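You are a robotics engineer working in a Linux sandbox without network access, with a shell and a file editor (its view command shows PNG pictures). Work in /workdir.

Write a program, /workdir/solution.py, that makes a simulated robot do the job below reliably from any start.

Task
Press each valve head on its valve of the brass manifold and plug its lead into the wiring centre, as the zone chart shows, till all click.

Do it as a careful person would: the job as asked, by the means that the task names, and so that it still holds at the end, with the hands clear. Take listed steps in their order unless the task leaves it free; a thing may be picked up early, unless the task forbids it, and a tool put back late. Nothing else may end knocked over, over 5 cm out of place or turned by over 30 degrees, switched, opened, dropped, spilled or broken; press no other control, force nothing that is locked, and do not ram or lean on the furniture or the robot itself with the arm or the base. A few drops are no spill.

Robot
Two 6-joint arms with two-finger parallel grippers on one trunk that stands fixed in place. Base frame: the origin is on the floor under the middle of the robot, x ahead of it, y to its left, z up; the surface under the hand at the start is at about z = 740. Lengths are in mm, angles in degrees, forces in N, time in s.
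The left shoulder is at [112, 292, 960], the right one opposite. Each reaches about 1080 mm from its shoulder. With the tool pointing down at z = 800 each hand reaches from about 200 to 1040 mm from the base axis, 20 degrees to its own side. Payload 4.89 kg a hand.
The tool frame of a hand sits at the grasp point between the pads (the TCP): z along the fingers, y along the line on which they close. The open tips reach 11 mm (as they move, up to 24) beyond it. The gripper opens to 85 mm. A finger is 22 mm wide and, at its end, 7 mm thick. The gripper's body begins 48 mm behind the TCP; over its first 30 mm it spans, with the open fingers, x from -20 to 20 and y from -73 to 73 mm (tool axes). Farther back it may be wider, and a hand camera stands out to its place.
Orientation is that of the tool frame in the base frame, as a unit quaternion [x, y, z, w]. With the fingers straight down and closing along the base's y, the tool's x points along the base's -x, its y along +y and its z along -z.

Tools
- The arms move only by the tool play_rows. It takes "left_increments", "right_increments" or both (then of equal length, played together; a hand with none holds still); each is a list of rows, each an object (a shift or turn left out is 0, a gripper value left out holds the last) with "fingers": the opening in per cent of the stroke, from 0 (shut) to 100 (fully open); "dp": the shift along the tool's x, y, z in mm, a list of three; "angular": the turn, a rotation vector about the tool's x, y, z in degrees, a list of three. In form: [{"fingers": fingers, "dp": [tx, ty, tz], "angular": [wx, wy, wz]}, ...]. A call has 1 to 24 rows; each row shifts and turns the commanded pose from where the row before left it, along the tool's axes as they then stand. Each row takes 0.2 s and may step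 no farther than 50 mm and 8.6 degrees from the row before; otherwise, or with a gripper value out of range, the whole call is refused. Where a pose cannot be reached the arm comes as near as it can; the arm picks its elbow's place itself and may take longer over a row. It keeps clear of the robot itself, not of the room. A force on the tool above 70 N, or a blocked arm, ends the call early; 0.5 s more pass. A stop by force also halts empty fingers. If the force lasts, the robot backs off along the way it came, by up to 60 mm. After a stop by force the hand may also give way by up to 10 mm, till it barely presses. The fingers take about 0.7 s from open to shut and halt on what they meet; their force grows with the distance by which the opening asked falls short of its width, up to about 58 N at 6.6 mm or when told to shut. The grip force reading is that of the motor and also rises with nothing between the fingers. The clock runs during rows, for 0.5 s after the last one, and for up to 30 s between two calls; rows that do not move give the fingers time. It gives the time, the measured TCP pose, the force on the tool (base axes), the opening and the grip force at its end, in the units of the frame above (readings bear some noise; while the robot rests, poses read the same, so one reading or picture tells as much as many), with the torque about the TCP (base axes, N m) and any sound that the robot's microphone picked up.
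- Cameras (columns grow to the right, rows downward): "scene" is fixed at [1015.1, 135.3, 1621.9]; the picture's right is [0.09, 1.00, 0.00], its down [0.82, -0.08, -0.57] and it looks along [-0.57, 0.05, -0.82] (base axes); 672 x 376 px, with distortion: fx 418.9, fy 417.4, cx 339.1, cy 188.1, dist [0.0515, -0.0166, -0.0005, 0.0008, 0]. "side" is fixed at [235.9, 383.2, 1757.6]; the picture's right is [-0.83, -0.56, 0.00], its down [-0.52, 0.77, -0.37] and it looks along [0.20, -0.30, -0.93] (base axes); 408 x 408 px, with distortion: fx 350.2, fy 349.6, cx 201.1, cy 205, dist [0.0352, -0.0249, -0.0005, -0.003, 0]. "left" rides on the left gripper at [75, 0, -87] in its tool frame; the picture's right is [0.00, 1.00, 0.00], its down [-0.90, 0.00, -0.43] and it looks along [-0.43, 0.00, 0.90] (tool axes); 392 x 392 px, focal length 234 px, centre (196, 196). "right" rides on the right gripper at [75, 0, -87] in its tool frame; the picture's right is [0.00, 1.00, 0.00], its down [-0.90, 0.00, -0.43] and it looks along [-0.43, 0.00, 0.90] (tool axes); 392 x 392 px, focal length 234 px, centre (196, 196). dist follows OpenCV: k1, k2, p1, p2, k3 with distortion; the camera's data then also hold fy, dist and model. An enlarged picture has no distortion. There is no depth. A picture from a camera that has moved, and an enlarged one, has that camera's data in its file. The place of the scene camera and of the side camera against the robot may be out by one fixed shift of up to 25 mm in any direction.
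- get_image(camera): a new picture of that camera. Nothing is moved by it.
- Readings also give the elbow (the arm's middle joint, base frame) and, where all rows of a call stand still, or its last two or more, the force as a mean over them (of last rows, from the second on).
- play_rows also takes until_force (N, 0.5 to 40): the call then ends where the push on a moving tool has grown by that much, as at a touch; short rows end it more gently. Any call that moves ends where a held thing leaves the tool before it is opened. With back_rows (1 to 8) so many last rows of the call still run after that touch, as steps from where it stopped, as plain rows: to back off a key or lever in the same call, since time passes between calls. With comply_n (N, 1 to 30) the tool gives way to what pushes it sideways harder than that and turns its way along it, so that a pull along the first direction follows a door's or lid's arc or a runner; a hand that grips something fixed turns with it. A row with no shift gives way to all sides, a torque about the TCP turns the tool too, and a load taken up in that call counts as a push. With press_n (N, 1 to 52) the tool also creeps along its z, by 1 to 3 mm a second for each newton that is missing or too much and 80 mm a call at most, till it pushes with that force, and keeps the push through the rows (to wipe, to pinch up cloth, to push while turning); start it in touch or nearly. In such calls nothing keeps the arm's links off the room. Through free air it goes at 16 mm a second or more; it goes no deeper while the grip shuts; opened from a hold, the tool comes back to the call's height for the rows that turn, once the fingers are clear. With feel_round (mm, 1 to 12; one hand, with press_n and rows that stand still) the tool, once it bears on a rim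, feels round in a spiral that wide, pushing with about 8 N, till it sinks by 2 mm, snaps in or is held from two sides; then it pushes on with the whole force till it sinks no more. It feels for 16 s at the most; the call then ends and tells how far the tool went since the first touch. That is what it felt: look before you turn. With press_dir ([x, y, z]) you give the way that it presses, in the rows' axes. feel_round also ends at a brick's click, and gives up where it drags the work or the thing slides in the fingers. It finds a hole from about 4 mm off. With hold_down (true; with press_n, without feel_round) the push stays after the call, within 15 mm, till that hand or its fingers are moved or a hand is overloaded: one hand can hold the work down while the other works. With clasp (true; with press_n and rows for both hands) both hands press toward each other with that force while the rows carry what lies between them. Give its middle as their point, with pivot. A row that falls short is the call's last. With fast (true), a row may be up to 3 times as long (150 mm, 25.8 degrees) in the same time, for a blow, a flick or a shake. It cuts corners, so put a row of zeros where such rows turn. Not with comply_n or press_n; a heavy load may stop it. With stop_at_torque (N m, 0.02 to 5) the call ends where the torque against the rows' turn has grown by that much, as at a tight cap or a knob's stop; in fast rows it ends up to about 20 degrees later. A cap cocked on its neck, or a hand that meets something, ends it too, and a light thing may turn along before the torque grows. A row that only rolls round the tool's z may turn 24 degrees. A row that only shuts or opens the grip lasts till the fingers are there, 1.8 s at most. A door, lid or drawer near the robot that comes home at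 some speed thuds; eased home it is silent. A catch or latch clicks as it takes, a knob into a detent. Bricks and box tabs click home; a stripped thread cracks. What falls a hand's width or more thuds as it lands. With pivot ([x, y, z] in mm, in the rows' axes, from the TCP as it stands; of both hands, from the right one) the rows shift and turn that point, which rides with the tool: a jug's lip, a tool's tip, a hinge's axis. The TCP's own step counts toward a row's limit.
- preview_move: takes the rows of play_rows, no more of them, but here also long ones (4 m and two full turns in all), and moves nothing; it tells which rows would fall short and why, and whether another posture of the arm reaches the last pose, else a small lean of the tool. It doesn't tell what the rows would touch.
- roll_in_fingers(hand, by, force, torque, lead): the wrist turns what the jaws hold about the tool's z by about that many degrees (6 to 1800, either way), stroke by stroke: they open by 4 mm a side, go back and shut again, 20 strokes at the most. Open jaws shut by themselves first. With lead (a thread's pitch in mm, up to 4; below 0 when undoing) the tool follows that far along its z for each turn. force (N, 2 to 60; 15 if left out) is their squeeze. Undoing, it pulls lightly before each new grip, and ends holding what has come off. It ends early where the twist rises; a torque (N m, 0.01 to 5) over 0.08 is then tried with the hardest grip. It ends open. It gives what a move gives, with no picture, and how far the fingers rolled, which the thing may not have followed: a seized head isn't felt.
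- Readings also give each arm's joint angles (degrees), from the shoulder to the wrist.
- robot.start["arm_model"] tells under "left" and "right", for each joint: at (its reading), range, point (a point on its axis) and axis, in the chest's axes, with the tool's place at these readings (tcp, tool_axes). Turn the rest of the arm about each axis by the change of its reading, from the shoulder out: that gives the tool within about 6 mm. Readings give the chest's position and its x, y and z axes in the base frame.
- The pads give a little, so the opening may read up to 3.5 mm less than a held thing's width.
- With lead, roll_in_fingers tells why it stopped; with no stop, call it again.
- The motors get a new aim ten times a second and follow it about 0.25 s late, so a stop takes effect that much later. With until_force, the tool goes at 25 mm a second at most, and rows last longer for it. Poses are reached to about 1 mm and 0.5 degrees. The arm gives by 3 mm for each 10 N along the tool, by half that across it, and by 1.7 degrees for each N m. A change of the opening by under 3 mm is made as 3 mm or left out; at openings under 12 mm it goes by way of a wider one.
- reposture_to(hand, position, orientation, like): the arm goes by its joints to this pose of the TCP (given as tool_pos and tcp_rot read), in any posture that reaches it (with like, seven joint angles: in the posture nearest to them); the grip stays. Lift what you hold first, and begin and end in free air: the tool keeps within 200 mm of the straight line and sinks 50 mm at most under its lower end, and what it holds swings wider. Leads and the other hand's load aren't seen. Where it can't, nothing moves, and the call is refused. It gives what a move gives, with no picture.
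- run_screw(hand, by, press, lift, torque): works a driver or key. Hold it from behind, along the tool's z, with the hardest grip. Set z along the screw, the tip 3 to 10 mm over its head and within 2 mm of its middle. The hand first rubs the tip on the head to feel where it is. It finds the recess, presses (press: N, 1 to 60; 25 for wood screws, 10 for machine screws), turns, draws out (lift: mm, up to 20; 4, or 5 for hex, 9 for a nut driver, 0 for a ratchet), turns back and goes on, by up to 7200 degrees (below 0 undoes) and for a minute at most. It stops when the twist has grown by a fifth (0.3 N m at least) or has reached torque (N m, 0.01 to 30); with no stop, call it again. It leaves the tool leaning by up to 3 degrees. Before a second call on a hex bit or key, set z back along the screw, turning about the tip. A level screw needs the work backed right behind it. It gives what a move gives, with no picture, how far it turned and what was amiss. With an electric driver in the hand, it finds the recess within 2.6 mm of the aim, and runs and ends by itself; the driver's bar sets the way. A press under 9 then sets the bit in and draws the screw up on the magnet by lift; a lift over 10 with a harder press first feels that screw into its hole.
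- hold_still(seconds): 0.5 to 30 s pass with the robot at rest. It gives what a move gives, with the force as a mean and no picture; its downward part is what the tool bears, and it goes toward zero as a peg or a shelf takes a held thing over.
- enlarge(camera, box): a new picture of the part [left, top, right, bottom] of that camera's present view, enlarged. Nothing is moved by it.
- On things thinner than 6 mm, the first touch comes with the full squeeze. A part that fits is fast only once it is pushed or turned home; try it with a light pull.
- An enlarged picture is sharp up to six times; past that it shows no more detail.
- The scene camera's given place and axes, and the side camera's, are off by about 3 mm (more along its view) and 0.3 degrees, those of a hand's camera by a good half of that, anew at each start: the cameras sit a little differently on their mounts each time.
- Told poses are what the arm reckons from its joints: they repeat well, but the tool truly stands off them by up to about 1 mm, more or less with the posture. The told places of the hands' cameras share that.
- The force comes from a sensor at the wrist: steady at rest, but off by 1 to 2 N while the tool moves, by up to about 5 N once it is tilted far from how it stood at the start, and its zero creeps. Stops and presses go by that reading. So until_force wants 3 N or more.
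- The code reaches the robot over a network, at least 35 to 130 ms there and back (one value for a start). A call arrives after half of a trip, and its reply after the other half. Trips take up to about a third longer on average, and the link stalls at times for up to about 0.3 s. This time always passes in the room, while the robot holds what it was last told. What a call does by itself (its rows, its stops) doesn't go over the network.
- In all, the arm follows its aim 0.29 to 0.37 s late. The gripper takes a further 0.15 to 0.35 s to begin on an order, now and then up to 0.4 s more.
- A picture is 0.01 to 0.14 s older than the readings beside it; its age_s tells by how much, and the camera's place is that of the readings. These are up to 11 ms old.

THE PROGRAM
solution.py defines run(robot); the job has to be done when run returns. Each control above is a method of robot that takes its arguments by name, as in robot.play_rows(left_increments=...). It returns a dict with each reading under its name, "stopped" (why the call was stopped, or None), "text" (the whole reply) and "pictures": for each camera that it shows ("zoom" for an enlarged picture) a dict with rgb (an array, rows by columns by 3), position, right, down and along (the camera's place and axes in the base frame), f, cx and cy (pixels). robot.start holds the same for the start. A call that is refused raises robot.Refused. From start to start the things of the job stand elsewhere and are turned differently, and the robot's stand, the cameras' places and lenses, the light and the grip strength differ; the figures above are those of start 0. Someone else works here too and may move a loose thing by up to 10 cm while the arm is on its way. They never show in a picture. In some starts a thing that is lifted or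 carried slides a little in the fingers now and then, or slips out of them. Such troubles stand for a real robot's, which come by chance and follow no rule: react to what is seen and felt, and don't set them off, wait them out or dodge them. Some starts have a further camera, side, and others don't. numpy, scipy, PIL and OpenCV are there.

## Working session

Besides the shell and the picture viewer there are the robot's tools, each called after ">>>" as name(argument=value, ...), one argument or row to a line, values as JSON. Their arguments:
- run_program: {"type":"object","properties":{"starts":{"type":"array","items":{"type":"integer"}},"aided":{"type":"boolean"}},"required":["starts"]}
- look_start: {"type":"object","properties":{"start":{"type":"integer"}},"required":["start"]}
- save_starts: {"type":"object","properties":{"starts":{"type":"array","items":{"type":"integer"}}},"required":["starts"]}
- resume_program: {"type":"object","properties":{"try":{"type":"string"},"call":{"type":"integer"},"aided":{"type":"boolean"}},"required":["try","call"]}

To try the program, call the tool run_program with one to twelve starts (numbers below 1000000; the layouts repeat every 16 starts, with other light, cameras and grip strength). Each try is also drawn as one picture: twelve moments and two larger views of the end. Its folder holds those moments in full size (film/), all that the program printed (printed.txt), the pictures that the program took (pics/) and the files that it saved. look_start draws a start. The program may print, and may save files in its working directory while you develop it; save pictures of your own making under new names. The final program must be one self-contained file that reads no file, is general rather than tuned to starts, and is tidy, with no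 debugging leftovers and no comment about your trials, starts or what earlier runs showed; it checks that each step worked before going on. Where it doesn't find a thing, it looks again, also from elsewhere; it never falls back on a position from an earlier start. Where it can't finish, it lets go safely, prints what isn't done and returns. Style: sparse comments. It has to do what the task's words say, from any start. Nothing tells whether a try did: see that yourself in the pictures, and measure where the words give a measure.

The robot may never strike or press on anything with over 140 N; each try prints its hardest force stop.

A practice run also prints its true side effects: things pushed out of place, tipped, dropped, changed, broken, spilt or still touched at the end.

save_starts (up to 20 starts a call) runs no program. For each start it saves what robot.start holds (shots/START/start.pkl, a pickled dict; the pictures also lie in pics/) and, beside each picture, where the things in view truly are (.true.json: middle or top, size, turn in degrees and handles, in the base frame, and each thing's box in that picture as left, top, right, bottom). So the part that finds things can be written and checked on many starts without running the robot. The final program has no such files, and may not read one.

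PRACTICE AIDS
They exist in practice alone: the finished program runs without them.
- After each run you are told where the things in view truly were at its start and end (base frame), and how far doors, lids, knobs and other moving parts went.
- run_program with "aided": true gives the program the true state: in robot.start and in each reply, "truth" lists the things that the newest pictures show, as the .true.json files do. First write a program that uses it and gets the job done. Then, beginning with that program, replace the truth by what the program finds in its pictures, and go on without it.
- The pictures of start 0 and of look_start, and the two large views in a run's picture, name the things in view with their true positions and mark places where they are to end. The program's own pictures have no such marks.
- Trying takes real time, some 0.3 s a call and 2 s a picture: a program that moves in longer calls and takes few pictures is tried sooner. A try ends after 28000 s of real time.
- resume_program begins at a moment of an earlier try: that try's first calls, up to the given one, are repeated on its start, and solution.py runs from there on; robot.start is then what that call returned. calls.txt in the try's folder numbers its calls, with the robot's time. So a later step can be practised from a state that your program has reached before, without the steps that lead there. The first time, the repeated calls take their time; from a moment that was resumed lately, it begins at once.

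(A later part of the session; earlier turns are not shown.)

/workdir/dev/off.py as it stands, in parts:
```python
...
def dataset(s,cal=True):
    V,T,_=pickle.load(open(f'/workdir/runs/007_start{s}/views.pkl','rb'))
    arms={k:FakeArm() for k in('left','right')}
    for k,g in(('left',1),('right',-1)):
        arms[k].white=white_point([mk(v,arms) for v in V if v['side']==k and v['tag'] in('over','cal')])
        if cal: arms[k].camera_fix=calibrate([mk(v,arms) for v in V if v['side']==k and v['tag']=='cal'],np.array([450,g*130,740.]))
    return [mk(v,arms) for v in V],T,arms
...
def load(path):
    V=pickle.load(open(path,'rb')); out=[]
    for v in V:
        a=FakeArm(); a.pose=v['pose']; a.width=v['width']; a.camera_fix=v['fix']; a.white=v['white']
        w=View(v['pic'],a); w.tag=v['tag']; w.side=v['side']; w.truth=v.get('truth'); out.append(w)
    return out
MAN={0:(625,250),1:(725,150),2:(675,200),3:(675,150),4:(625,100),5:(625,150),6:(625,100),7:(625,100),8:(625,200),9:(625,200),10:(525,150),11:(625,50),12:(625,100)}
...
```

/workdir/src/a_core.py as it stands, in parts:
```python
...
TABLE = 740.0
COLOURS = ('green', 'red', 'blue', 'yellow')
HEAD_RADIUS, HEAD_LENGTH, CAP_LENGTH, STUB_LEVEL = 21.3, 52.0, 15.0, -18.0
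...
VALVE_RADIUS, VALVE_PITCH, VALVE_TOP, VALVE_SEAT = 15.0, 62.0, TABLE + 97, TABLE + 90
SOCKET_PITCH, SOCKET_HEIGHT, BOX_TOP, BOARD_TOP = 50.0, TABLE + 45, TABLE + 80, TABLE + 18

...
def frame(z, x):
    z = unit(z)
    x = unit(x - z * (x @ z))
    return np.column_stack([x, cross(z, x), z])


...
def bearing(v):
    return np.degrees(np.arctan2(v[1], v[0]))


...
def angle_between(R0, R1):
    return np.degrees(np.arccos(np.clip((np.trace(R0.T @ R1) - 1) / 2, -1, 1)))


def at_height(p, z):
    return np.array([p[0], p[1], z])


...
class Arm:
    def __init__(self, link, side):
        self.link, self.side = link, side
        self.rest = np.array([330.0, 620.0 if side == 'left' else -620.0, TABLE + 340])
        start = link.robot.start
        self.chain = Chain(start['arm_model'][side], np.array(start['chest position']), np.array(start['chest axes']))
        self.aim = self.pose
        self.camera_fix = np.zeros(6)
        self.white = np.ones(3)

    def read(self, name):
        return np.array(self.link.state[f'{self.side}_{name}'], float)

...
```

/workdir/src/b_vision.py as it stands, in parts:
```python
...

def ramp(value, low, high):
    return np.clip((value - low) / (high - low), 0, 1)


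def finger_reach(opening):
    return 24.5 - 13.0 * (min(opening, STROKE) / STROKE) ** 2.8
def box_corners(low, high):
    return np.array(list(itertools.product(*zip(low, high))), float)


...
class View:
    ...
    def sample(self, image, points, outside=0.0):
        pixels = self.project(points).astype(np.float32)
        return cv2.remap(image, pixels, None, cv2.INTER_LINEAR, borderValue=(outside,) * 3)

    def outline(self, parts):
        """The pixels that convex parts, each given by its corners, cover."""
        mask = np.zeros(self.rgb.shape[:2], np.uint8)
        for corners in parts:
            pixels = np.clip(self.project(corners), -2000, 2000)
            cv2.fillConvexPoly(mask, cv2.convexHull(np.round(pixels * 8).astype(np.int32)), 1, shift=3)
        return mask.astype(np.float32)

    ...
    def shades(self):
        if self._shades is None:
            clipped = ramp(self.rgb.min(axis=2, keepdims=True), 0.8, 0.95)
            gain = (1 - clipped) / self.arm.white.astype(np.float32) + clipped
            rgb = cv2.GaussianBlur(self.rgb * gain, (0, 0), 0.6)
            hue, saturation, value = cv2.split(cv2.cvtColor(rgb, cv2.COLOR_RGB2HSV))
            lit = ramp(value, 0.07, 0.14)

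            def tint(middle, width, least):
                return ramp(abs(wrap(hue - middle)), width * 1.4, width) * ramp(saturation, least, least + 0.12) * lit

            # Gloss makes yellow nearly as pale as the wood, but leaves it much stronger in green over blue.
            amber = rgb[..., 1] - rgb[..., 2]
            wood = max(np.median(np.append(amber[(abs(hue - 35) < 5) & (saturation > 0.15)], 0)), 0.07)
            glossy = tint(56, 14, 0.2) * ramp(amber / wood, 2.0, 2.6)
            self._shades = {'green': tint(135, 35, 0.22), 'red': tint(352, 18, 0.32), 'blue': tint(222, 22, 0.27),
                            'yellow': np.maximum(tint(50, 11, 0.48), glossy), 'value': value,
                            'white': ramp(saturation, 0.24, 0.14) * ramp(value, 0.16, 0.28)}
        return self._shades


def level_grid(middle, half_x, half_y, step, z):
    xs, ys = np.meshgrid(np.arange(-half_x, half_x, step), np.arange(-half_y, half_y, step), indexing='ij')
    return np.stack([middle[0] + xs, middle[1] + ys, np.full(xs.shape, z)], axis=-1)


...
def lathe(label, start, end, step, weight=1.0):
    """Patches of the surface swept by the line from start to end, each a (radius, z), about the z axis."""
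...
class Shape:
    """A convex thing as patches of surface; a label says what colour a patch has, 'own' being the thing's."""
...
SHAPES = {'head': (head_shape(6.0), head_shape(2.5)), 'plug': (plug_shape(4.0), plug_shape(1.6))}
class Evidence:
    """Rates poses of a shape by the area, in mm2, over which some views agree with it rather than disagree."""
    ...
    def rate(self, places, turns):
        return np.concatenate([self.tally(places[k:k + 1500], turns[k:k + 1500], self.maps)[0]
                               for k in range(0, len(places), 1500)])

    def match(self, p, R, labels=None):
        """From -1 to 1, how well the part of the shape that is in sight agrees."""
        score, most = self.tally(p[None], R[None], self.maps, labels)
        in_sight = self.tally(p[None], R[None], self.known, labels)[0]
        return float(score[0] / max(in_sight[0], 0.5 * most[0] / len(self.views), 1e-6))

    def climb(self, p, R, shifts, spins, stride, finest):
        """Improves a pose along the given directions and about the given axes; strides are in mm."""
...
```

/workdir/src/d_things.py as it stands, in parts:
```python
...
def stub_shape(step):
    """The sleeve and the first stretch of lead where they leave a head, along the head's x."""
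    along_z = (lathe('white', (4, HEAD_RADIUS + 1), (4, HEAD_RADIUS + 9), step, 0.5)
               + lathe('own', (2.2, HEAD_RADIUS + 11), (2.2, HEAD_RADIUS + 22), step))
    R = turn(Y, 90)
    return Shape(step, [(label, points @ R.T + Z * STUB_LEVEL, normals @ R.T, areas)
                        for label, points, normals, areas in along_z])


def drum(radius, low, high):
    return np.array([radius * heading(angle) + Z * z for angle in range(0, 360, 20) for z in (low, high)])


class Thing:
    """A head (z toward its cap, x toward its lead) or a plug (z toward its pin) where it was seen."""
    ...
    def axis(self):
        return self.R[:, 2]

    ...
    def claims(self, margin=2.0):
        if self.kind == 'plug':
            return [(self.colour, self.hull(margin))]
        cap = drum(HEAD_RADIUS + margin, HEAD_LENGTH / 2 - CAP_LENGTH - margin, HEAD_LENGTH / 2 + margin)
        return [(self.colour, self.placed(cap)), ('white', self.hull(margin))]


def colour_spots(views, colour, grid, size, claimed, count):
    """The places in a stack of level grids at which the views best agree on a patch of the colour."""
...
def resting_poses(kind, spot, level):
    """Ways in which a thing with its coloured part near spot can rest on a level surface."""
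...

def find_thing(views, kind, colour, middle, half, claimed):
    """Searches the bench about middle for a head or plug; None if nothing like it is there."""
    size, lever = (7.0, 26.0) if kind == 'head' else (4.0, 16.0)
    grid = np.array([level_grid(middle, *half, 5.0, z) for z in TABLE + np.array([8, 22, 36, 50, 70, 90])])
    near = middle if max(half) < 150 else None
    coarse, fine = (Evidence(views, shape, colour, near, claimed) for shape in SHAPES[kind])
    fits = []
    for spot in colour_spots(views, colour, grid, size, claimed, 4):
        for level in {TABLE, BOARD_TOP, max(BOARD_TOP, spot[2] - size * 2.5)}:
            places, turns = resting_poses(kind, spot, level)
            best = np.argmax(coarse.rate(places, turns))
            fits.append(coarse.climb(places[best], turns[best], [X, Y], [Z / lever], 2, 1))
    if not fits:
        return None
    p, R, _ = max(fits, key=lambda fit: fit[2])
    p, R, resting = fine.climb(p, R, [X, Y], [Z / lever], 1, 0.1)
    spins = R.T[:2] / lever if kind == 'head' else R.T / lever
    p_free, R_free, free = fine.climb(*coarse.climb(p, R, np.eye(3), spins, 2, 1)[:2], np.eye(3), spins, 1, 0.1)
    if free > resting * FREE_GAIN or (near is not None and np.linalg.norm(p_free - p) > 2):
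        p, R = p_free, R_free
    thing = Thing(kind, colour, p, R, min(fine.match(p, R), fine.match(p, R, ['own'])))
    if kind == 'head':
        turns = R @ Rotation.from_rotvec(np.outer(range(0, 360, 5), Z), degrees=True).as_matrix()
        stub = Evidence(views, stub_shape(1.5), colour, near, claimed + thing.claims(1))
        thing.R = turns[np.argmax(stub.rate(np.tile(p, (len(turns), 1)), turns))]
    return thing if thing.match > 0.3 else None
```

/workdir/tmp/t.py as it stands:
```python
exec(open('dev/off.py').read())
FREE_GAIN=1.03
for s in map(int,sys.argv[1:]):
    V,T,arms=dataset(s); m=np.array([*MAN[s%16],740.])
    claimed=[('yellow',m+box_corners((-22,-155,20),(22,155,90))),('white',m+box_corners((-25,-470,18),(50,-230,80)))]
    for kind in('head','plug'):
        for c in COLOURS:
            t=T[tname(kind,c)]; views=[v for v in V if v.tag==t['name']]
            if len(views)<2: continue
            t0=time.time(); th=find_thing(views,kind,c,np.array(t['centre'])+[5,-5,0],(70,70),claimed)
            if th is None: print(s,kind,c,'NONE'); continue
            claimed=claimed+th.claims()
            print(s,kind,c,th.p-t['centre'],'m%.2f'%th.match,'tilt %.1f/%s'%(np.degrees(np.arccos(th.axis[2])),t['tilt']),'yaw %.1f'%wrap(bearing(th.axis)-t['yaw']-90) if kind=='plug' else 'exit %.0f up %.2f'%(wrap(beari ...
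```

View /workdir/tmp/a.png

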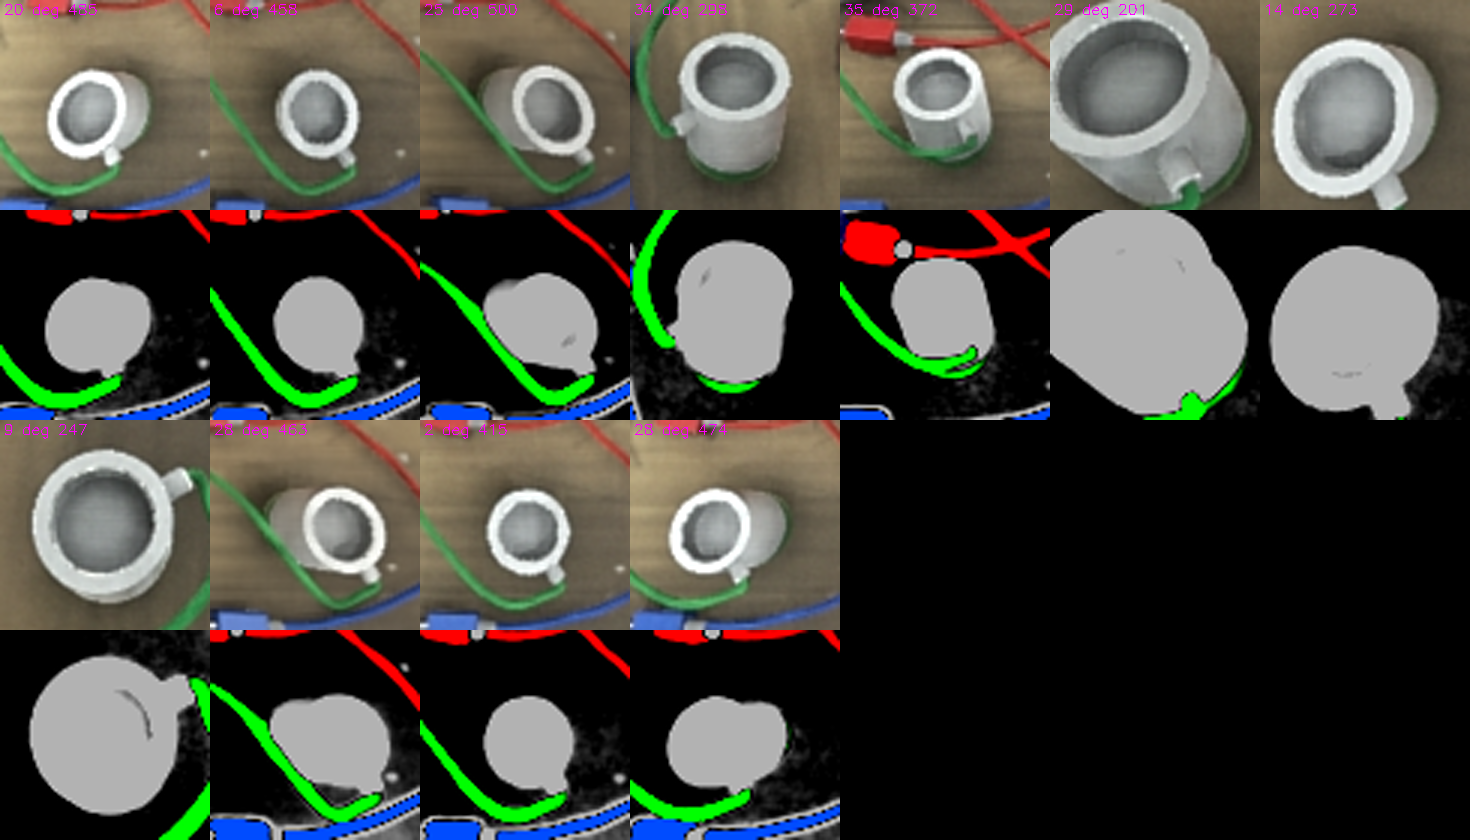

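```bash
cd /workdir; for r in 003 004 005 006; do echo == $r; ls runs/${r}_start0; cat runs/${r}_start0/log.txt 2>/dev/null | cut -c1-210 | head -90; done; cat dev/e5.py
```

```text
== 003
calls.txt
film
film.png
pics
printed.txt
solution.py
== 004
calls.txt
film
film.png
log.txt
pics
printed.txt
solution.py
a [399.6, -50.0, 900.2] [0.0, 1.0, 0.0, 0.002] [0.0, 0.1, 0.1] [0.0, 0.01, -0.02] 85.2 0.0 {'stopped': None, 't': 1.7}
zero [399.6, -49.8, 900.4] [0.0, 1.0, 0.0, 0.0] [0.0, 0.2, 0.2] [-0.01, 0.01, -0.02] 85.2 0.1 {'stopped': None, 't': 2.7}
zero [399.6, -49.8, 900.3] [0.0, 1.0, 0.0, 0.0] [0.1, 0.0, -0.2] [0.01, 0.02, -0.02] 85.2 0.0 {'stopped': None, 't': 3.6}
+.3 [399.6, -49.8, 900.3] [0.0, 1.0, 0.0, 0.0] [0.1, 0.1, 0.0] [0.0, 0.01, -0.02] 85.2 0.0 {'stopped': None, 't': 4.5}
+.3 [399.5, -48.8, 900.4] [0.0, 1.0, 0.0, 0.001] [-0.3, -0.1, 0.1] [0.02, -0.03, -0.01] 85.2 0.0 {'stopped': None, 't': 5.5}
+.3 [399.5, -48.8, 900.4] [0.0, 1.0, 0.0, 0.0] [0.0, -0.2, 0.2] [0.04, 0.02, -0.02] 85.2 0.1 {'stopped': None, 't': 6.4}
+.3 [399.5, -48.8, 900.4] [0.0, 1.0, 0.0, 0.0] [0.4, 0.1, 0.1] [0.01, 0.07, -0.01] 85.2 0.1 {'stopped': None, 't': 7.3}
-.3 [399.5, -48.8, 900.4] [0.0, 1.0, 0.0, 0.0] [0.1, 0.1, -0.1] [0.01, 0.03, -0.01] 85.2 0.1 {'stopped': None, 't': 8.3}
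-.3 [399.5, -48.8, 900.4] [0.0, 1.0, 0.0, 0.001] [0.3, -0.1, -0.1] [0.04, 0.05, -0.02] 85.2 0.0 {'stopped': None, 't': 9.2}
-.3 [399.5, -48.8, 900.4] [0.0, 1.0, 0.0, 0.0] [-0.1, 0.2, 0.4] [-0.01, -0.01, -0.01] 85.2 0.0 {'stopped': None, 't': 10.2}
-.3 [399.6, -50.0, 900.6] [0.0, 1.0, 0.0, 0.0] [0.0, 0.0, 0.0] [0.01, 0.01, -0.02] 85.2 0.0 {'stopped': None, 't': 11.1}
+10 [399.4, -39.7, 900.0] [0.0, 1.0, 0.0, 0.0] [0.0, -0.2, 0.1] [0.03, 0.01, -0.01] 85.2 0.0 {'stopped': None, 't': 12.0}
-10 [399.6, -49.8, 899.9] [0.0, 1.0, 0.001, 0.001] [0.0, 0.2, 0.3] [-0.03, 0.02, -0.01] 85.2 0.0 {'stopped': None, 't': 13.0}
+10 [399.4, -40.0, 899.8] [0.0, 1.0, 0.0, 0.0] [0.0, -0.4, 0.4] [0.08, 0.0, -0.01] 85.2 0.0 {'stopped': None, 't': 13.9}
-10 [399.6, -49.6, 900.4] [0.0, 1.0, 0.001, 0.001] [0.0, -0.1, 0.1] [0.02, 0.01, -0.01] 85.2 0.1 {'stopped': None, 't': 14.8}
down [371.4, 13.4, 764.7] [-0.511, 0.853, 0.052, 0.091] [0.5, 0.5, 1.5] [-0.03, 0.07, 0.0] 38.4 0.2 {'stopped': "stopped in row 1 (right hand): the force on the tool changed by as much as was asked; the command
shut [371.2, 13.5, 766.5] [-0.511, 0.853, 0.053, 0.091] [-1.1, -0.2, 4.4] [0.08, 0.08, 0.02] 16.0 57.1 {'stopped': None, 't': 21.4}
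up [371.9, 13.0, 851.3] [-0.511, 0.853, 0.052, 0.091] [0.7, 0.3, 0.3] [-0.04, 0.09, 0.02] 16.0 57.7 {'stopped': None, 't': 22.7}
over [535.2, -176.1, 853.4] [-0.002, 0.995, -0.001, 0.104] [-0.4, 0.0, 1.3] [0.0, 0.01, 0.01] 16.0 57.9 {'stopped': None, 't': 25.1}
front [561.5, -175.5, 803.5] [0.002, 0.994, 0.003, 0.105] [-0.1, 0.4, 1.4] [-0.05, 0.05, -0.01] 16.0 57.8 {'stopped': None, 't': 26.2}
front [562.5, -176.7, 804.6] [-0.002, 0.995, -0.001, 0.105] [0.0, 0.5, 0.7] [-0.07, 0.05, -0.03] 16.0 57.6 {'stopped': None, 't': 27.2}
push [564.7, -176.3, 804.5] [-0.002, 0.995, -0.001, 0.105] [0.0, 0.0, 0.2] [-0.01, 0.02, 0.01] 16.0 57.4 {'stopped': None, 't': 32.8}
push [566.5, -176.7, 804.3] [-0.002, 0.995, -0.001, 0.105] [-0.3, 0.8, 0.8] [-0.11, 0.0, -0.01] 16.0 58.2 {'stopped': None, 't': 33.8}
push [568.9, -176.0, 804.2] [-0.002, 0.995, -0.001, 0.105] [0.0, 0.6, 0.7] [-0.07, 0.03, -0.01] 16.0 57.7 {'stopped': None, 't': 34.7}
push [570.8, -176.2, 804.4] [-0.002, 0.995, -0.001, 0.105] [-0.3, 0.6, 0.4] [-0.09, 0.0, -0.01] 16.0 57.4 {'stopped': None, 't': 35.6}
push [571.6, -175.4, 802.8] [-0.004, 0.995, 0.001, 0.101] [-1.7, 2.5, -2.3] [0.08, 0.26, 0.09] 16.0 57.6 {'stopped': None, 't': 36.6}
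push [572.8, -175.4, 802.8] [-0.003, 0.995, 0.0, 0.098] [-6.8, 1.8, -2.7] [0.01, 0.32, 0.05] 16.0 57.5 {'stopped': None, 't': 37.6}
push [573.4, -175.4, 803.1] [-0.003, 0.995, 0.001, 0.098] [-9.2, 3.4, -2.6] [0.05, 0.28, 0.1] 16.0 57.6 {'stopped': None, 't': 38.5}
push [574.7, -175.4, 802.8] [-0.002, 0.995, 0.0, 0.096] [-13.0, 1.8, -1.6] [0.0, 0.39, 0.04] 16.0 57.8 {'stopped': None, 't': 39.5}
push [575.1, -175.4, 802.9] [-0.002, 0.995, 0.0, 0.095] [-15.6, 1.3, -0.5] [-0.01, 0.37, 0.04] 16.0 57.3 {'stopped': None, 't': 40.5}
push [575.9, -175.3, 803.0] [-0.002, 0.996, 0.0, 0.093] [-20.1, 1.9, 0.3] [-0.03, 0.4, 0.03] 16.0 57.7 {'stopped': None, 't': 41.4}
push [579.7, -175.2, 802.8] [-0.003, 0.996, 0.001, 0.094] [-16.3, 2.5, -0.7] [-0.02, 0.35, 0.05] 16.0 57.2 {'stopped': None, 't': 42.4, 'heard': 'snap'}
push [580.2, -175.1, 802.8] [-0.001, 0.996, 0.0, 0.094] [-21.9, 1.8, 0.6] [0.0, 0.32, -0.05] 16.0 57.5 {'stopped': None, 't': 43.3}
push [580.2, -175.1, 802.9] [0.0, 0.996, 0.0, 0.093] [-26.2, 1.4, 1.4] [0.02, 0.32, -0.1] 16.0 57.7 {'stopped': None, 't': 44.2}
push [580.3, -175.0, 803.0] [0.001, 0.996, 0.0, 0.092] [-32.3, 2.0, 2.6] [-0.04, 0.31, -0.17] 16.0 57.7 {'stopped': None, 't': 45.2}
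open [580.3, -175.0, 803.0] [0.001, 0.996, 0.0, 0.092] [-0.2, 0.2, 1.0] [-0.03, 0.01, -0.01] 33.6 0.0 {'stopped': None, 't': 47.5}
== 005
calls.txt
film
film.png
log.txt
pics
printed.txt
solution.py
pre [393.7, 145.4, 835.4] [-2.5, 1.1, -0.7] [-0.16, -0.29, -0.15] 64.4 [34.9, 18.9, 0.0, 117.9, 118.1, 114.2, 129.7] None 
down [392.3, 185.6, 766.3] [-2.6, 1.2, -0.8] [-0.17, -0.3, -0.17] 64.4 [30.8, 24.9, 0.0, 125.3, 133.3, 115.2, 125.5] None 
shut [392.3, 185.5, 766.6] [-2.4, 1.6, -0.4] [-0.26, -0.28, -0.17] 42.0 [30.9, 24.9, 0.0, 125.3, 133.3, 115.3, 125.5] None 
up [393.1, 186.3, 836.3] [-2.1, 1.7, -1.6] [-0.23, -0.23, -0.12] 42.0 [30.7, 15.7, 0.0, 123.0, 121.9, 115.2, 125.3] None 
turned [471.4, 245.3, 827.8] [6.7, -0.9, 0.1] [0.23, 0.35, -0.77] 42.0 [-23.7, 19.6, 0.0, 135.0, 119.2, 37.7, 48.8] None 
set [471.5, 244.8, 778.8] [6.5, -1.2, 3.0] [0.32, 0.32, -0.75] 42.0 [-23.6, 28.3, 0.0, 135.6, 128.6, 37.7, 48.9] None stopped in row 1 (left hand): the force on the tool changed 
open [471.5, 244.8, 778.8] [6.4, -0.8, 1.9] [0.36, 0.33, -0.72] 63.6 [-23.6, 28.3, 0.0, 135.4, 128.3, 37.9, 49.2] None 
shut [469.5, 240.1, 785.0] [0.4, 0.4, 0.6] [-0.06, 0.05, -0.02] 42.4 [6.3, 17.6, 0.0, 131.8, 149.2, 90.1, 96.5] None 
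up [469.9, 240.1, 916.3] [0.4, 0.0, -0.9] [0.0, 0.07, -0.02] 42.4 [6.3, 1.1, 0.0, 124.1, 124.9, 90.1, 96.5] None 
over [623.7, 343.3, 908.4] [0.2, -0.6, -1.0] [0.05, 0.01, 0.0] 42.4 [-5.8, 17.3, 0.0, 105.8, 122.7, 90.2, -50.5] None 
over [623.7, 343.2, 884.4] [0.2, -0.2, -0.2] [0.02, 0.04, 0.01] 42.4 [-5.8, 19.3, 0.0, 107.3, 126.2, 90.2, -50.4] None 
push [623.8, 343.8, 882.6] [0.8, -0.3, 0.6] [0.01, 0.01, 0.01] 42.4 [-5.9, 19.4, 0.0, 107.5, 126.6, 90.2, -50.5] None 
push [624.3, 343.6, 881.6] [1.3, -1.2, 3.7] [-0.03, -0.07, -0.02] 42.4 [-5.9, 19.5, 0.0, 107.6, 126.9, 90.0, -50.5] None 
push [624.6, 343.4, 880.9] [2.8, -1.5, 5.2] [-0.08, -0.16, 0.0] 42.4 [-5.9, 19.5, 0.0, 107.8, 127.4, 90.0, -50.5] None 
push [625.0, 342.9, 878.0] [4.5, -1.7, 1.0] [0.02, -0.17, 0.02] 42.4 [-5.9, 19.8, 0.0, 108.0, 127.9, 89.9, -50.5] None 
push [625.2, 343.0, 876.1] [6.2, -3.9, 2.2] [-0.03, -0.16, 0.0] 42.4 [-5.9, 20.0, 0.0, 108.0, 128.0, 89.9, -50.5] None 
push [625.3, 343.0, 876.0] [5.5, -4.5, 7.1] [0.07, -0.08, 0.01] 42.4 [-5.8, 20.0, 0.0, 108.0, 128.0, 90.0, -50.5] None 
push [625.3, 343.1, 875.8] [4.2, -4.5, 11.5] [0.1, -0.07, 0.02] 42.4 [-5.8, 20.1, 0.0, 108.0, 128.1, 90.1, -50.4] None 
push [625.4, 343.1, 875.6] [3.2, -4.5, 16.0] [0.1, -0.02, 0.01] 42.4 [-5.8, 20.1, 0.0, 108.0, 128.1, 90.1, -50.4] None 
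push [625.6, 343.1, 875.4] [2.4, -4.2, 20.8] [0.02, 0.08, 0.01] 42.4 [-5.9, 20.2, 0.0, 107.9, 128.1, 90.0, -50.5] None 
push [625.7, 343.1, 875.3] [1.6, -4.0, 23.1] [-0.01, 0.06, 0.01] 42.4 [-5.9, 20.2, 0.0, 107.9, 128.1, 90.0, -50.5] None 
push [625.8, 341.9, 874.6] [1.0, -7.5, 25.2] [-0.04, -0.04, -0.04] 42.0 [-5.7, 20.3, 0.0, 107.9, 128.3, 90.2, -50.3] snap 
open [625.8, 341.9, 874.6] [0.0, 0.4, 0.4] [-0.06, -0.01, 0.0] 60.0 [-5.6, 20.2, 0.0, 108.0, 128.3, 90.2, -50.3] None 
== 006
calls.txt
film
film.png
log.txt
pics
printed.txt
solution.py
(0, 0) [625.8, 342.8, 878.9] [2.7, -3.4, -2.1] None the force on the tool changed by as much
(2, 0) [626.8, 341.3, 875.2] [2.9, -6.6, -9.8] snap the force on the tool changed by as much
(3, 0) [627.4, 345.6, 883.9] [0.8, -0.4, 1.2] None the force on the tool changed by as much
(4, 0) [626.8, 341.6, 875.2] [-4.4, -1.6, -11.7] snap the force on the tool changed by as much
(5, 0) [632.2, 345.0, 883.8] [0.3, 0.0, 1.4] None the force on the tool changed by as much
(-2, 0) [626.5, 341.5, 875.1] [9.6, -4.3, -12.4] snap the force on the tool changed by as much
(-3, 0) [619.4, 344.6, 883.8] [0.1, -0.4, 1.0] None the force on the tool changed by as much
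(-4, 0) [620.3, 342.5, 883.7] [0.7, -0.3, 0.3] None the force on the tool changed by as much
(0, 3) [624.6, 345.9, 883.6] [-0.5, -0.1, 1.3] None the force on the tool changed by as much
(0, -3) [626.4, 341.5, 875.0] [6.1, 0.7, -12.8] snap the force on the tool changed by as much
(0, 4) [623.9, 346.0, 883.5] [1.1, -0.3, 1.1] None the force on the tool changed by as much
(0, -4) [626.1, 339.6, 881.5] [1.4, 1.3, -0.4] None the force on the tool changed by as much
feel [626.8, 341.2, 874.6] [-3.4, 1.0, 1.1] snap it sank and bears again, or is held from
: [[1.0, -0.0001, 0.0002], [0.0001, 1.0, 0.0], [-0.0002, 0.0, 1.0]]
heard: snap
stopped in row 3 (left hand): it sank and bears again, or is held from two sides; the commanded pose is now the measured one stopped in row 3 (left hand): it sank and bears again, or is held from two sides; the
open [626.8, 341.2, 874.6] [0.3, -0.1, 0.2] None 
shut [371.0, 13.1, 767.2] [-0.1, 0.1, 0.8] None 
nominal [ 570.24858433 -174.6436402   804.19490103]
(0, 0) [575.0, -175.0, 803.4] [4.6, -0.7, -1.5] None  the force on the tool changed by as muc
(2, 0) [570.5, -171.5, 804.7] [-0.9, 0.4, 0.7] None  the force on the tool changed by as muc
(3, 0) [570.7, -172.2, 804.2] [-0.5, -0.6, 0.6] None  the force on the tool changed by as muc
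(4, 0) [570.7, -170.3, 804.0] [-1.0, -0.1, 1.1] None  the force on the tool changed by as muc
(-2, 0) [570.9, -175.6, 803.4] [-0.4, 3.5, -1.2] None  the force on the tool changed by as muc
(-3, 0) [570.3, -178.9, 805.3] [-0.2, 0.0, 1.0] None  the force on the tool changed by as muc
(-4, 0) [570.6, -178.4, 803.9] [-1.4, 0.0, 0.9] None  the force on the tool changed by as muc
(0, 2) [571.3, -175.0, 803.7] [-0.3, -0.1, -4.8] None  the force on the tool changed by as muc
(0, 3) [570.7, -175.0, 809.3] [-0.1, 0.5, 0.6] None  the force on the tool changed by as muc
(0, 4) [570.3, -174.1, 808.2] [-1.2, 0.6, 1.2] None  the force on the tool changed by as muc
(0, -2) [574.9, -174.9, 803.5] [2.6, 0.1, -0.5] None  the force on the tool changed by as muc
(0, -3) [571.1, -174.6, 800.7] [-1.6, 0.1, 2.3] None  the force on the tool changed by as muc
(0, -4) [570.5, -174.6, 800.4] [-0.6, 0.1, 0.9] None  the force on the tool changed by as muc
feel [581.7, -174.6, 805.4] [-3.9, -0.3, 0.8] snap  it sank and bears again, or is held fro
stopped in row 3 (right hand): it sank and bears again, or is held from two sides; the commanded pose is now the measured one {'stopped': 'stopped in row 3 (right hand): it sank and bears again, or is held from
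open [582.5, -175.0, 805.0] [-0.4, 0.6, 0.8] None 
def run(robot):
    b=B(robot)
    L=open('log.txt','w')
    def pr(tag,h='left'):
        r=b.last
        print(tag,r[h+'_tool_pos'],r[h+'_contact_force'],r.get('heard'),(r['stopped'] or '')[30:70],file=L,flush=True)
    D=frame([0,0,-1],[-1,0,0])
    c=np.array([392,198,761.5]); a=np.array([0.017,-1,0]); Z=np.array([0,0,1.]); t=np.radians(30)
    R=frame(-Z*np.cos(t)-a*np.sin(t),a)
    g=c+a*9; p=g-R[:,2]*6
    b.go('left',p-R[:,2]*80,R,f=75)
    b.go('left',p,R)
    b.play('left',[{'fingers':0}])
    b.go('left',p+[0,0,70])
    Q=Rot.from_rotvec([-np.pi/2,0,0]).as_matrix(); R2=Q@R
    c2=np.array([470,240,766.]); p2=c2+Q@(p-c)
    b.go('left',p2+[0,0,50],R2)
    b.go('left',p2+[0,0,5],R2); b.go('left',p2+[0,0,-4],R2,until_force=5)
    b.play('left',[{'fingers':75}])
    b.go('left',p2-R2[:,2]*60+[0,0,20]);
    R=frame([0,0,-1],[0,-1,0])
    b.go('left',c2+[1,0,100],R)
    b.go('left',c2+[1,0,19],R); b.play('left',[{'fingers':0}])
    b.go('left',c2+[0,0,150],R)
    R=frame([0,0,-1],[-1,1,0])
    v=np.array([625,343,837.])
    b.go('left',v+[0,0,45+30],R)
    for off in [(0,0),(2,0),(3,0),(4,0),(5,0),(-2,0),(-3,0),(-4,0),(0,3),(0,-3),(0,4),(0,-4)]:
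        o=np.array([*off,0])
        b.go('left',v+o+[0,0,45+6],R); b.go('left',v+o+[0,0,45-16],R,until_force=11); pr(off)
        b.go('left',v+o+[0,0,45+6],R)
    b.go('left',v+[5,0,45+3],R)
    b.last=robot.play_rows(left_increments=[{}]*3,press_n=45,feel_round=7); pr('feel'); print(b.last['text'].split('chest axes')[1],b.last['stopped'],b.last.keys(),file=L)
    b.cmd['left']=b.pose('left')
    b.play('left',[{'fingers':70}]); pr('open')
    b.go('left',v+[0,0,150])
    a=np.array([np.cos(np.radians(62)),np.sin(np.radians(62)),0]); t=np.radians(12)
    R=frame(a*np.sin(t)+[0,0,-np.cos(t)],-a); c=np.array([374,18,748.])
    p=c-a*2-R[:,2]*19.5
    b.go('right',p+[0,0,40],R,f=45)
    b.go('right',p,R)
    b.play('right',[{'fingers':0}]); pr('shut','right')
    p0,R0=b.pose('right'); off=R0.T@(c-p0)
    b.go('right',p+[0,0,90])
    a=np.array([1.,0,0]); R=frame(a*np.sin(t)+[0,0,-np.cos(t)],-a)
    s=np.array([600,-175,785.])
    b.go('right',s-a*60-R@off+[0,0,50],R)
    print('nominal',s-a*24-R@off,file=L)
    for o in [(0,0),(2,0),(3,0),(4,0),(-2,0),(-3,0),(-4,0),(0,2),(0,3),(0,4),(0,-2),(0,-3),(0,-4)]:
        q=s+[0,*o]-R@off
        b.go('right',q-a*30,R); b.go('right',q-a*8,R,until_force=10); pr(o,'right')
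        b.go('right',q-a*30,R)
    b.go('right',s+[0,4,2]-R@off-a*27,R)
    b.last=robot.play_rows(right_increments=[{}]*3,press_n=40,feel_round=6,press_dir=(R.T@a).tolist()); pr('feel','right'); print(b.last['stopped'],{k:v for k,v in b.last.items() if 'left_' not in k and k not in('text',)},file=L)
    b.cmd['right']=b.pose('right')
    b.play('right',[{'fingers':40}]); pr('open','right')
    b.go('right',b.pose('right')[0]+[-10,0,50])
```

```bash
cd /workdir
python3 - <<'E'
s=open('src/a_core.py').read()
s=s.replace("50.0, TABLE + 45, TABLE + 80","50.0, TABLE + 44.4, TABLE + 80")
s=s.replace("np.array([330.0, 620.0 if side == 'left' else -620.0, TABLE + 340])","np.array([370.0, 660.0 if side == 'left' else -660.0, TABLE + 340])")
s=s.replace('''def at_height(p, z):''','''def ramp(value, low, high):
    return np.clip((value - low) / (high - low), 0, 1)


def at_height(p, z):''')
open('src/a_core.py','w').write(s)
s=open('src/b_vision.py').read()
s=s.replace('''def ramp(value, low, high):
    return np.clip((value - low) / (high - low), 0, 1)


''','')
s=s.replace("""'yellow': np.maximum(tint(50, 11, 0.48), glossy), 'value': value,""","""'yellow': np.maximum(tint(50, 11, 0.48), glossy), 'wood': tint(35, 12, 0.1), 'value': value,""")
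open('src/b_vision.py','w').write(s)

s=open('src/d_things.py').read()
s=s.replace('''def drum(radius''','''def cup_shape(step):
    """A head that stands on its cap, of which hardly any colour shows."""
    low, high = -HEAD_LENGTH / 2, HEAD_LENGTH / 2
    return Shape(step, lathe('white', (0, low), (HEAD_RADIUS, low), step),
                 lathe('white', (HEAD_RADIUS, low), (HEAD_RADIUS, high - CAP_LENGTH), step),
                 lathe('not white', (HEAD_RADIUS + 6, high), (HEAD_RADIUS + 14, high), step, 0.6))


def drum(radius''')
a=s.index("def find_thing(")
s=s[:a]+'''def find_exit(views, head, near, claimed):
    """Turns a head's x to where its lead leaves it; gives how well the lead is seen there."""
    turns = head.R @ Rotation.from_rotvec(np.outer(range(0, 360, 5), Z), degrees=True).as_matrix()
    evidence = Evidence(views, stub_shape(1.5), head.colour, near, claimed + head.claims(1))
    head.R = turns[np.argmax(evidence.rate(np.tile(head.p, (len(turns), 1)), turns))]
    return evidence.match(head.p, head.R, ['own'])


def find_thing(views, kind, colour, middle, half, claimed, near=None):
    """Searches the bench about middle for a head or plug by its colour; None if it is not there."""
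    size, lever = (7.0, 26.0) if kind == 'head' else (4.0, 16.0)
    grid = np.array([level_grid(middle, *half, 5.0, z) for z in TABLE + np.array([8, 22, 36, 50, 70, 90, 112, 135])])
    coarse, fine = (Evidence(views, shape, colour, near, claimed) for shape in SHAPES[kind])
    fits = []
    for spot in colour_spots(views, colour, grid, size, claimed, 4):
        for level in {TABLE, BOARD_TOP, max(BOARD_TOP, spot[2] - size * 2.5), max(TABLE, spot[2] - size * 6)}:
            places, turns = resting_poses(kind, spot, level)
            best = np.argmax(coarse.rate(places, turns))
            fits.append(coarse.climb(places[best], turns[best], [X, Y], [Z / lever], 2, 1))
    if not fits:
        return None
    p, R, _ = max(fits, key=lambda fit: fit[2])
    p, R, resting = fine.climb(p, R, [X, Y], [Z / lever], 1, 0.1)
    spins = R.T[:2] / lever if kind == 'head' else R.T / lever
    p_free, R_free, free = fine.climb(*coarse.climb(p, R, np.eye(3), spins, 2, 1)[:2], np.eye(3), spins, 1, 0.1)
    apart = np.linalg.norm(p_free - p) > 2.5 or angle_between(R, R_free) > 5
    if p[2] > TABLE + 30 or (apart and free > resting * (1.06 if near is None else 1.015)):
        p, R = p_free, R_free
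    thing = Thing(kind, colour, p, R, min(fine.match(p, R), fine.match(p, R, ['own'])))
    if thing.match < 0.25:
        return None
    if kind == 'head':
        find_exit(views, thing, near, claimed)
    return thing


def find_upturned(views, colour, middle, half, claimed, near=None):
    """Searches for a head that stands on its cap, by its white body and the colour of its lead."""
    coarse, fine = (Evidence(views, cup_shape(step), colour, near, claimed) for step in (7.0, 2.5))
    places, R = level_grid(middle, *half, 7.0, TABLE + HEAD_LENGTH / 2).reshape(-1, 3), frame(-Z, X)
    scores = coarse.rate(places, np.broadcast_to(R, (len(places), 3, 3)))
    for _ in range(3):
        p = fine.climb(places[np.argmax(scores)], R, [X, Y], [], 2, 0.1)[0]
        head = Thing('head', colour, p, R, fine.match(p, R))
        if head.match > 0.55 and find_exit(views, head, near, claimed) > -0.2:
            return head
        scores[np.linalg.norm(places - p, axis=1) < 35] = -np.inf
    return None


def lead_points(views, middle, claimed):
    """Places about middle at which all views agree on a lead, by colour."""
    grid = np.concatenate([level_grid(middle, 70, 70, 2.0, z) for z in np.arange(TABLE + 2, middle[2] + 50, 2.0)])
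    found = {}
    for colour in COLOURS:
        agree, seen = True, 0
        for view in views:
            open_to_sight = view.clear * (1 - view.outline([corners for c, corners in claimed if c in (colour, 'white')]))
            in_sight = view.sample(view.clear, grid) > 0.5
            coloured = view.sample(view.shades[colour], grid) > 0.5
            hidden = view.sample(open_to_sight, grid) < 0.5
            agree = agree & (coloured | hidden)
            seen = seen + (coloured & in_sight & (~hidden | (view.sample(view.outline(
                [corners for c, corners in claimed if c == colour]), grid) < 0.5)))
        found[colour] = grid[agree & (seen >= 2)]
    return found
'''
open('src/d_things.py','w').write(s)
E
cat > tmp/t2.py <<'E'
exec(open('dev/off.py').read())
ims=[]
for run,s in (('011',17),('011',19),('011',20),('011',26),('010',27),('010',28)):
    V=load(f'runs/{run}_start{s}/views.pkl')[-4:]; m=np.array([*MAN[s%16],740.])
    claimed=[('yellow',m+box_corners((-22,-155,20),(22,155,90))),('white',m+box_corners((-25,-470,18),(50,-230,80)))]
    things=[]; t0=time.time(); line=''
    for kind in('head','plug'):
        for c in COLOURS:
            th=find_thing(V,kind,c,m+[-150,-175,0],(220,560),claimed)
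            line+=f' {c[0]}{kind[0]} '+('NONE' if th is None else '%.2f z%.0f t%.0f'%(th.match,th.p[2]-740,np.degrees(np.arccos(th.axis[2]))))
            if th: claimed=claimed+th.claims(); things.append(th)
    print(s,line,'%.1fs'%(time.time()-t0))
    for c in COLOURS:
        t0=time.time(); th=find_upturned(V,c,m+[-150,-175,0],(220,560),claimed)
        if th: print('  upturned',c,th.p,th.match,bearing(th.R[:,0]),find_exit(V,th,None,claimed),time.time()-t0)
E
python3 tmp/t2.py; sed -i '/^FREE_GAIN/d; s/th=find_thing(views,kind,c,np.array(t\[.centre.\])+\[5,-5,0\],(70,70),claimed)/n=np.array(t["centre"])+[5,-5,0]; th=find_thing(views,kind,c,n,(70,70),claimed,n) or find_upturned(views,c,n,(70,70),claimed,n)/' tmp/t.py; python3 tmp/t.py 16 17 18 19 20 21 22 23 24 25 26 27 | awk '{print}' | grep -v 'tilt 90.0/90 yaw\|tilt 90.0/9[01] exit \(-\?[0-9]\|-\?1[78][0-9]\) '
```

```text
17  gh 0.74 z21 t90 rh 0.82 z21 t90 bh 0.82 z21 t90 yh 0.89 z26 t0 gp 0.69 z8 t90 rp 0.74 z8 t90 bp 0.74 z8 t90 yp 0.78 z8 t90 5.6s
19  gh NONE rh 0.87 z21 t90 bh 0.86 z21 t90 yh 0.86 z21 t90 gp 0.67 z8 t90 rp 0.76 z8 t90 bp 0.77 z8 t90 yp 0.73 z10 t85 5.1s
  upturned green [ 491.9 -131.8  766. ] 0.8136026397484953 170.0 0.46773133811030654 0.4836890697479248
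  upturned red [ 333.5 -165.6  766. ] 0.5934541110937323 109.99999999999999 -0.08278050982565259 0.39415812492370605
  upturned blue [ 333.5 -165.6  766. ] 0.5934541110937323 109.99999999999999 -0.08278050982565259 0.44910478591918945
  upturned yellow [ 333.5 -165.6  766. ] 0.5934541110937323 109.99999999999999 -0.08278050982565259 0.35153746604919434
20  gh 0.66 z26 t0 rh 0.71 z21 t90 bh 0.59 z21 t90 yh 0.73 z21 t90 gp 0.59 z8 t90 rp 0.73 z10 t92 bp 0.70 z8 t90 yp 0.70 z8 t90 5.5s
  upturned green [278.6  82.9 766. ] 0.6211804911513016 109.99999999999999 0.0 0.4333920478820801
  upturned red [278.6  82.9 766. ] 0.6211804911513016 109.99999999999999 0.0 0.5851235389709473
  upturned blue [278.6  82.9 766. ] 0.6211804911513016 109.99999999999999 0.0 0.3844640254974365
  upturned yellow [278.6  82.9 766. ] 0.6211804911513016 109.99999999999999 0.0 0.37639737129211426
26  gh 0.72 z21 t90 rh 0.80 z21 t90 bh 0.72 z21 t90 yh 0.83 z21 t90 gp 0.73 z8 t90 rp NONE bp 0.78 z8 t90 yp 0.75 z9 t84 5.7s
  upturned green [ 179.5 -564.9  766. ] 0.6485546928728874 -105.00000000000001 -0.08219962331979205 0.8254551887512207
  upturned red [ 179.5 -564.9  766. ] 0.6485546928728874 -105.00000000000001 -0.08219962331979205 0.4781818389892578
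  upturned blue [ 179.5 -564.9  766. ] 0.6485546928728874 -105.00000000000001 -0.08219962331979205 0.37870121002197266
  upturned yellow [ 179.5 -564.9  766. ] 0.6485546928728874 -105.00000000000001 -0.08219962331979205 0.3954453468322754
27  gh 0.68 z21 t90 rh 0.72 z21 t90 bh 0.73 z21 t90 yh 0.78 z21 t90 gp 0.67 z8 t90 rp 0.75 z9 t91 bp 0.52 z8 t90 yp 0.78 z8 t90 5.6s
  upturned green [278.  -66.6 766. ] 0.6102361891198735 -105.00000000000001 -0.05282862066588175 0.8330717086791992
  upturned red [278.  -66.6 766. ] 0.6102361891198735 -105.00000000000001 -0.05282862066588175 0.8139028549194336
  upturned blue [278.  -66.6 766. ] 0.610200257147639 -105.00000000000001 -0.05282862066588175 0.5155928134918213
  upturned yellow [278.  -66.6 766. ] 0.6102361891198735 -105.00000000000001 -0.05282862066588175 0.4956071376800537
28  gh 0.54 z21 t90 rh 0.72 z21 t90 bh 0.61 z21 t90 yh 0.71 z21 t90 gp 0.55 z8 t90 rp 0.71 z11 t92 bp 0.77 z12 t84 yp 0.68 z10 t93 5.8s
  upturned green [ 280.1 -165.2  766. ] 0.6455141862908677 -105.00000000000001 -0.025686575579259144 0.515153169631958
  upturned red [ 280.1 -165.2  766. ] 0.6455141862908677 -105.00000000000001 -0.025686575579259144 0.3313019275665283
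  upturned blue [ 280.1 -165.2  766. ] 0.6455141862908677 -105.00000000000001 -0.025686575579259144 0.293567419052124
  upturned yellow [ 280.1 -165.2  766. ] 0.6455141862908677 -105.00000000000001 -0.025686575579259144 0.274186372756958
16 plug red [ 0.4 -0.6  1.8] m0.84 tilt 90.4/90 yaw -0.2 0.3s
16 plug blue [ 0.  -0.2  1. ] m0.91 tilt 90.9/90 yaw -0.7 0.3s
16 plug yellow [ 0.5 -1.2  1.4] m0.89 tilt 89.1/90 yaw -0.3 0.3s
17 head yellow [0.  0.3 0. ] m0.93 tilt 0.0/0 exit -91 up 0.00 0.4s
18 plug green [ 0.4 -1.4  1.1] m0.86 tilt 88.2/90 yaw -0.1 0.4s
18 plug red [ 0.3 -0.1  1.5] m0.89 tilt 90.9/90 yaw -0.2 0.3s
19 head green NONE
19 plug yellow [-0.1 -1.1  0.9] m0.89 tilt 89.1/90 yaw 0.2 0.3s
20 head green [-1.1  0.8  0. ] m0.89 tilt 0.0/0 exit -88 up 0.00 0.5s
22 plug red [-0.2  0.1  0.2] m0.86 tilt 93.6/90 yaw -0.6 0.4s
22 plug blue [-0.1 -0.3 -1. ] m0.86 tilt 92.7/90 yaw -1.0 0.3s
23 head yellow [0.3 0.5 0. ] m0.94 tilt 0.0/0 exit -88 up 0.00 0.5s
23 plug red [ 0.2 -0.1 -1.2] m0.88 tilt 94.5/90 yaw -0.5 0.4s
24 plug red [-0.2 -1.5  0.9] m0.90 tilt 91.8/90 yaw -0.7 0.3s
25 head yellow [ 0.  -0.1  0. ] m0.90 tilt 0.0/0 exit -92 up 0.00 0.4s
25 plug red [-1.7  0.3 -0.5] m0.88 tilt 92.2/90 yaw -0.9 0.2s
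25 plug blue [-1.3  0.1 -1. ] m0.87 tilt 93.6/90 yaw -0.9 0.3s
25 plug yellow [-1.5 -0.5 -0.9] m0.84 tilt 89.6/90 yaw 0.6 0.3s
26 head yellow [ 0.1  0.  -0.7] m0.85 tilt 90.0/86 exit -90 up 0.09 0.5s
```

```bash
cd /workdir; python3 - <<'E'
s=open('src/d_things.py').read()
s=s.replace("lathe('own', (2.2, HEAD_RADIUS + 11), (2.2, HEAD_RADIUS + 22), step))","lathe('own', (2.2, HEAD_RADIUS + 10), (2.2, HEAD_RADIUS + 17), step))")
s=s.replace("angle_between(R, R_free) > 5\n","R[:, 2] @ R_free[:, 2] < 0.997 or angle_between(R, R_free) > 15\n")
s=s.replace("near, claimed) > -0.2:","near, claimed) > 0.1:")
open('src/d_things.py','w').write(s)
E
cat > tmp/t6.py <<'E'
exec(open('dev/off.py').read())
V=load('runs/011_start26/views.pkl')[-4:]; m=np.array([525,150,740.])
h=find_thing(V,'head','red',m+[-150,-175,0],(220,560),[]); claimed=h.claims()
grid = np.array([level_grid(m+[-150,-175,0],220,560, 5.0, z) for z in TABLE + np.array([8, 22, 36, 50, 70, 90,112,135])])
print(colour_spots(V,'red',grid,4,claimed,8))
e=Evidence(V,SHAPES['plug'][1],'red',None,claimed); p=np.array([410,-84,748.]); R=frame(Y,Z); print(e.match(p,R),e.match(p,R,['own']),e.rate(p[None],R[None]))
V,T,arms=dataset(19); views=[v for v in V if v.tag=='green valve head']; n=np.array([494,-131,766.])
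f=Evidence(views,cup_shape(2.5),'green',n); p=f.climb(n,frame(-Z,X),[X,Y],[],2,.1)[0]; h=Thing('head','green',p,frame(-Z,X)); print(len(views),p,f.match(p,h.R),find_exit(views,h,n,[]),bearing(h.R[:,0]))
E
python3 tmp/t6.py
```

```text
[array([ 405., -150.,  748.]), array([415., -75., 748.]), array([ 340., -335.,  762.]), array([ 355., -220.,  748.]), array([ 340., -355.,  748.]), array([ 340., -320.,  776.]), array([ 365., -190.,  748.]), array([ 350., -370.,  748.])]
0.029076770734609996 0.02757994980492722 [12.8]
2 [ 494.1 -130.8  766. ] 0.8202693477703431 0.061442914068178665 -150.0
```

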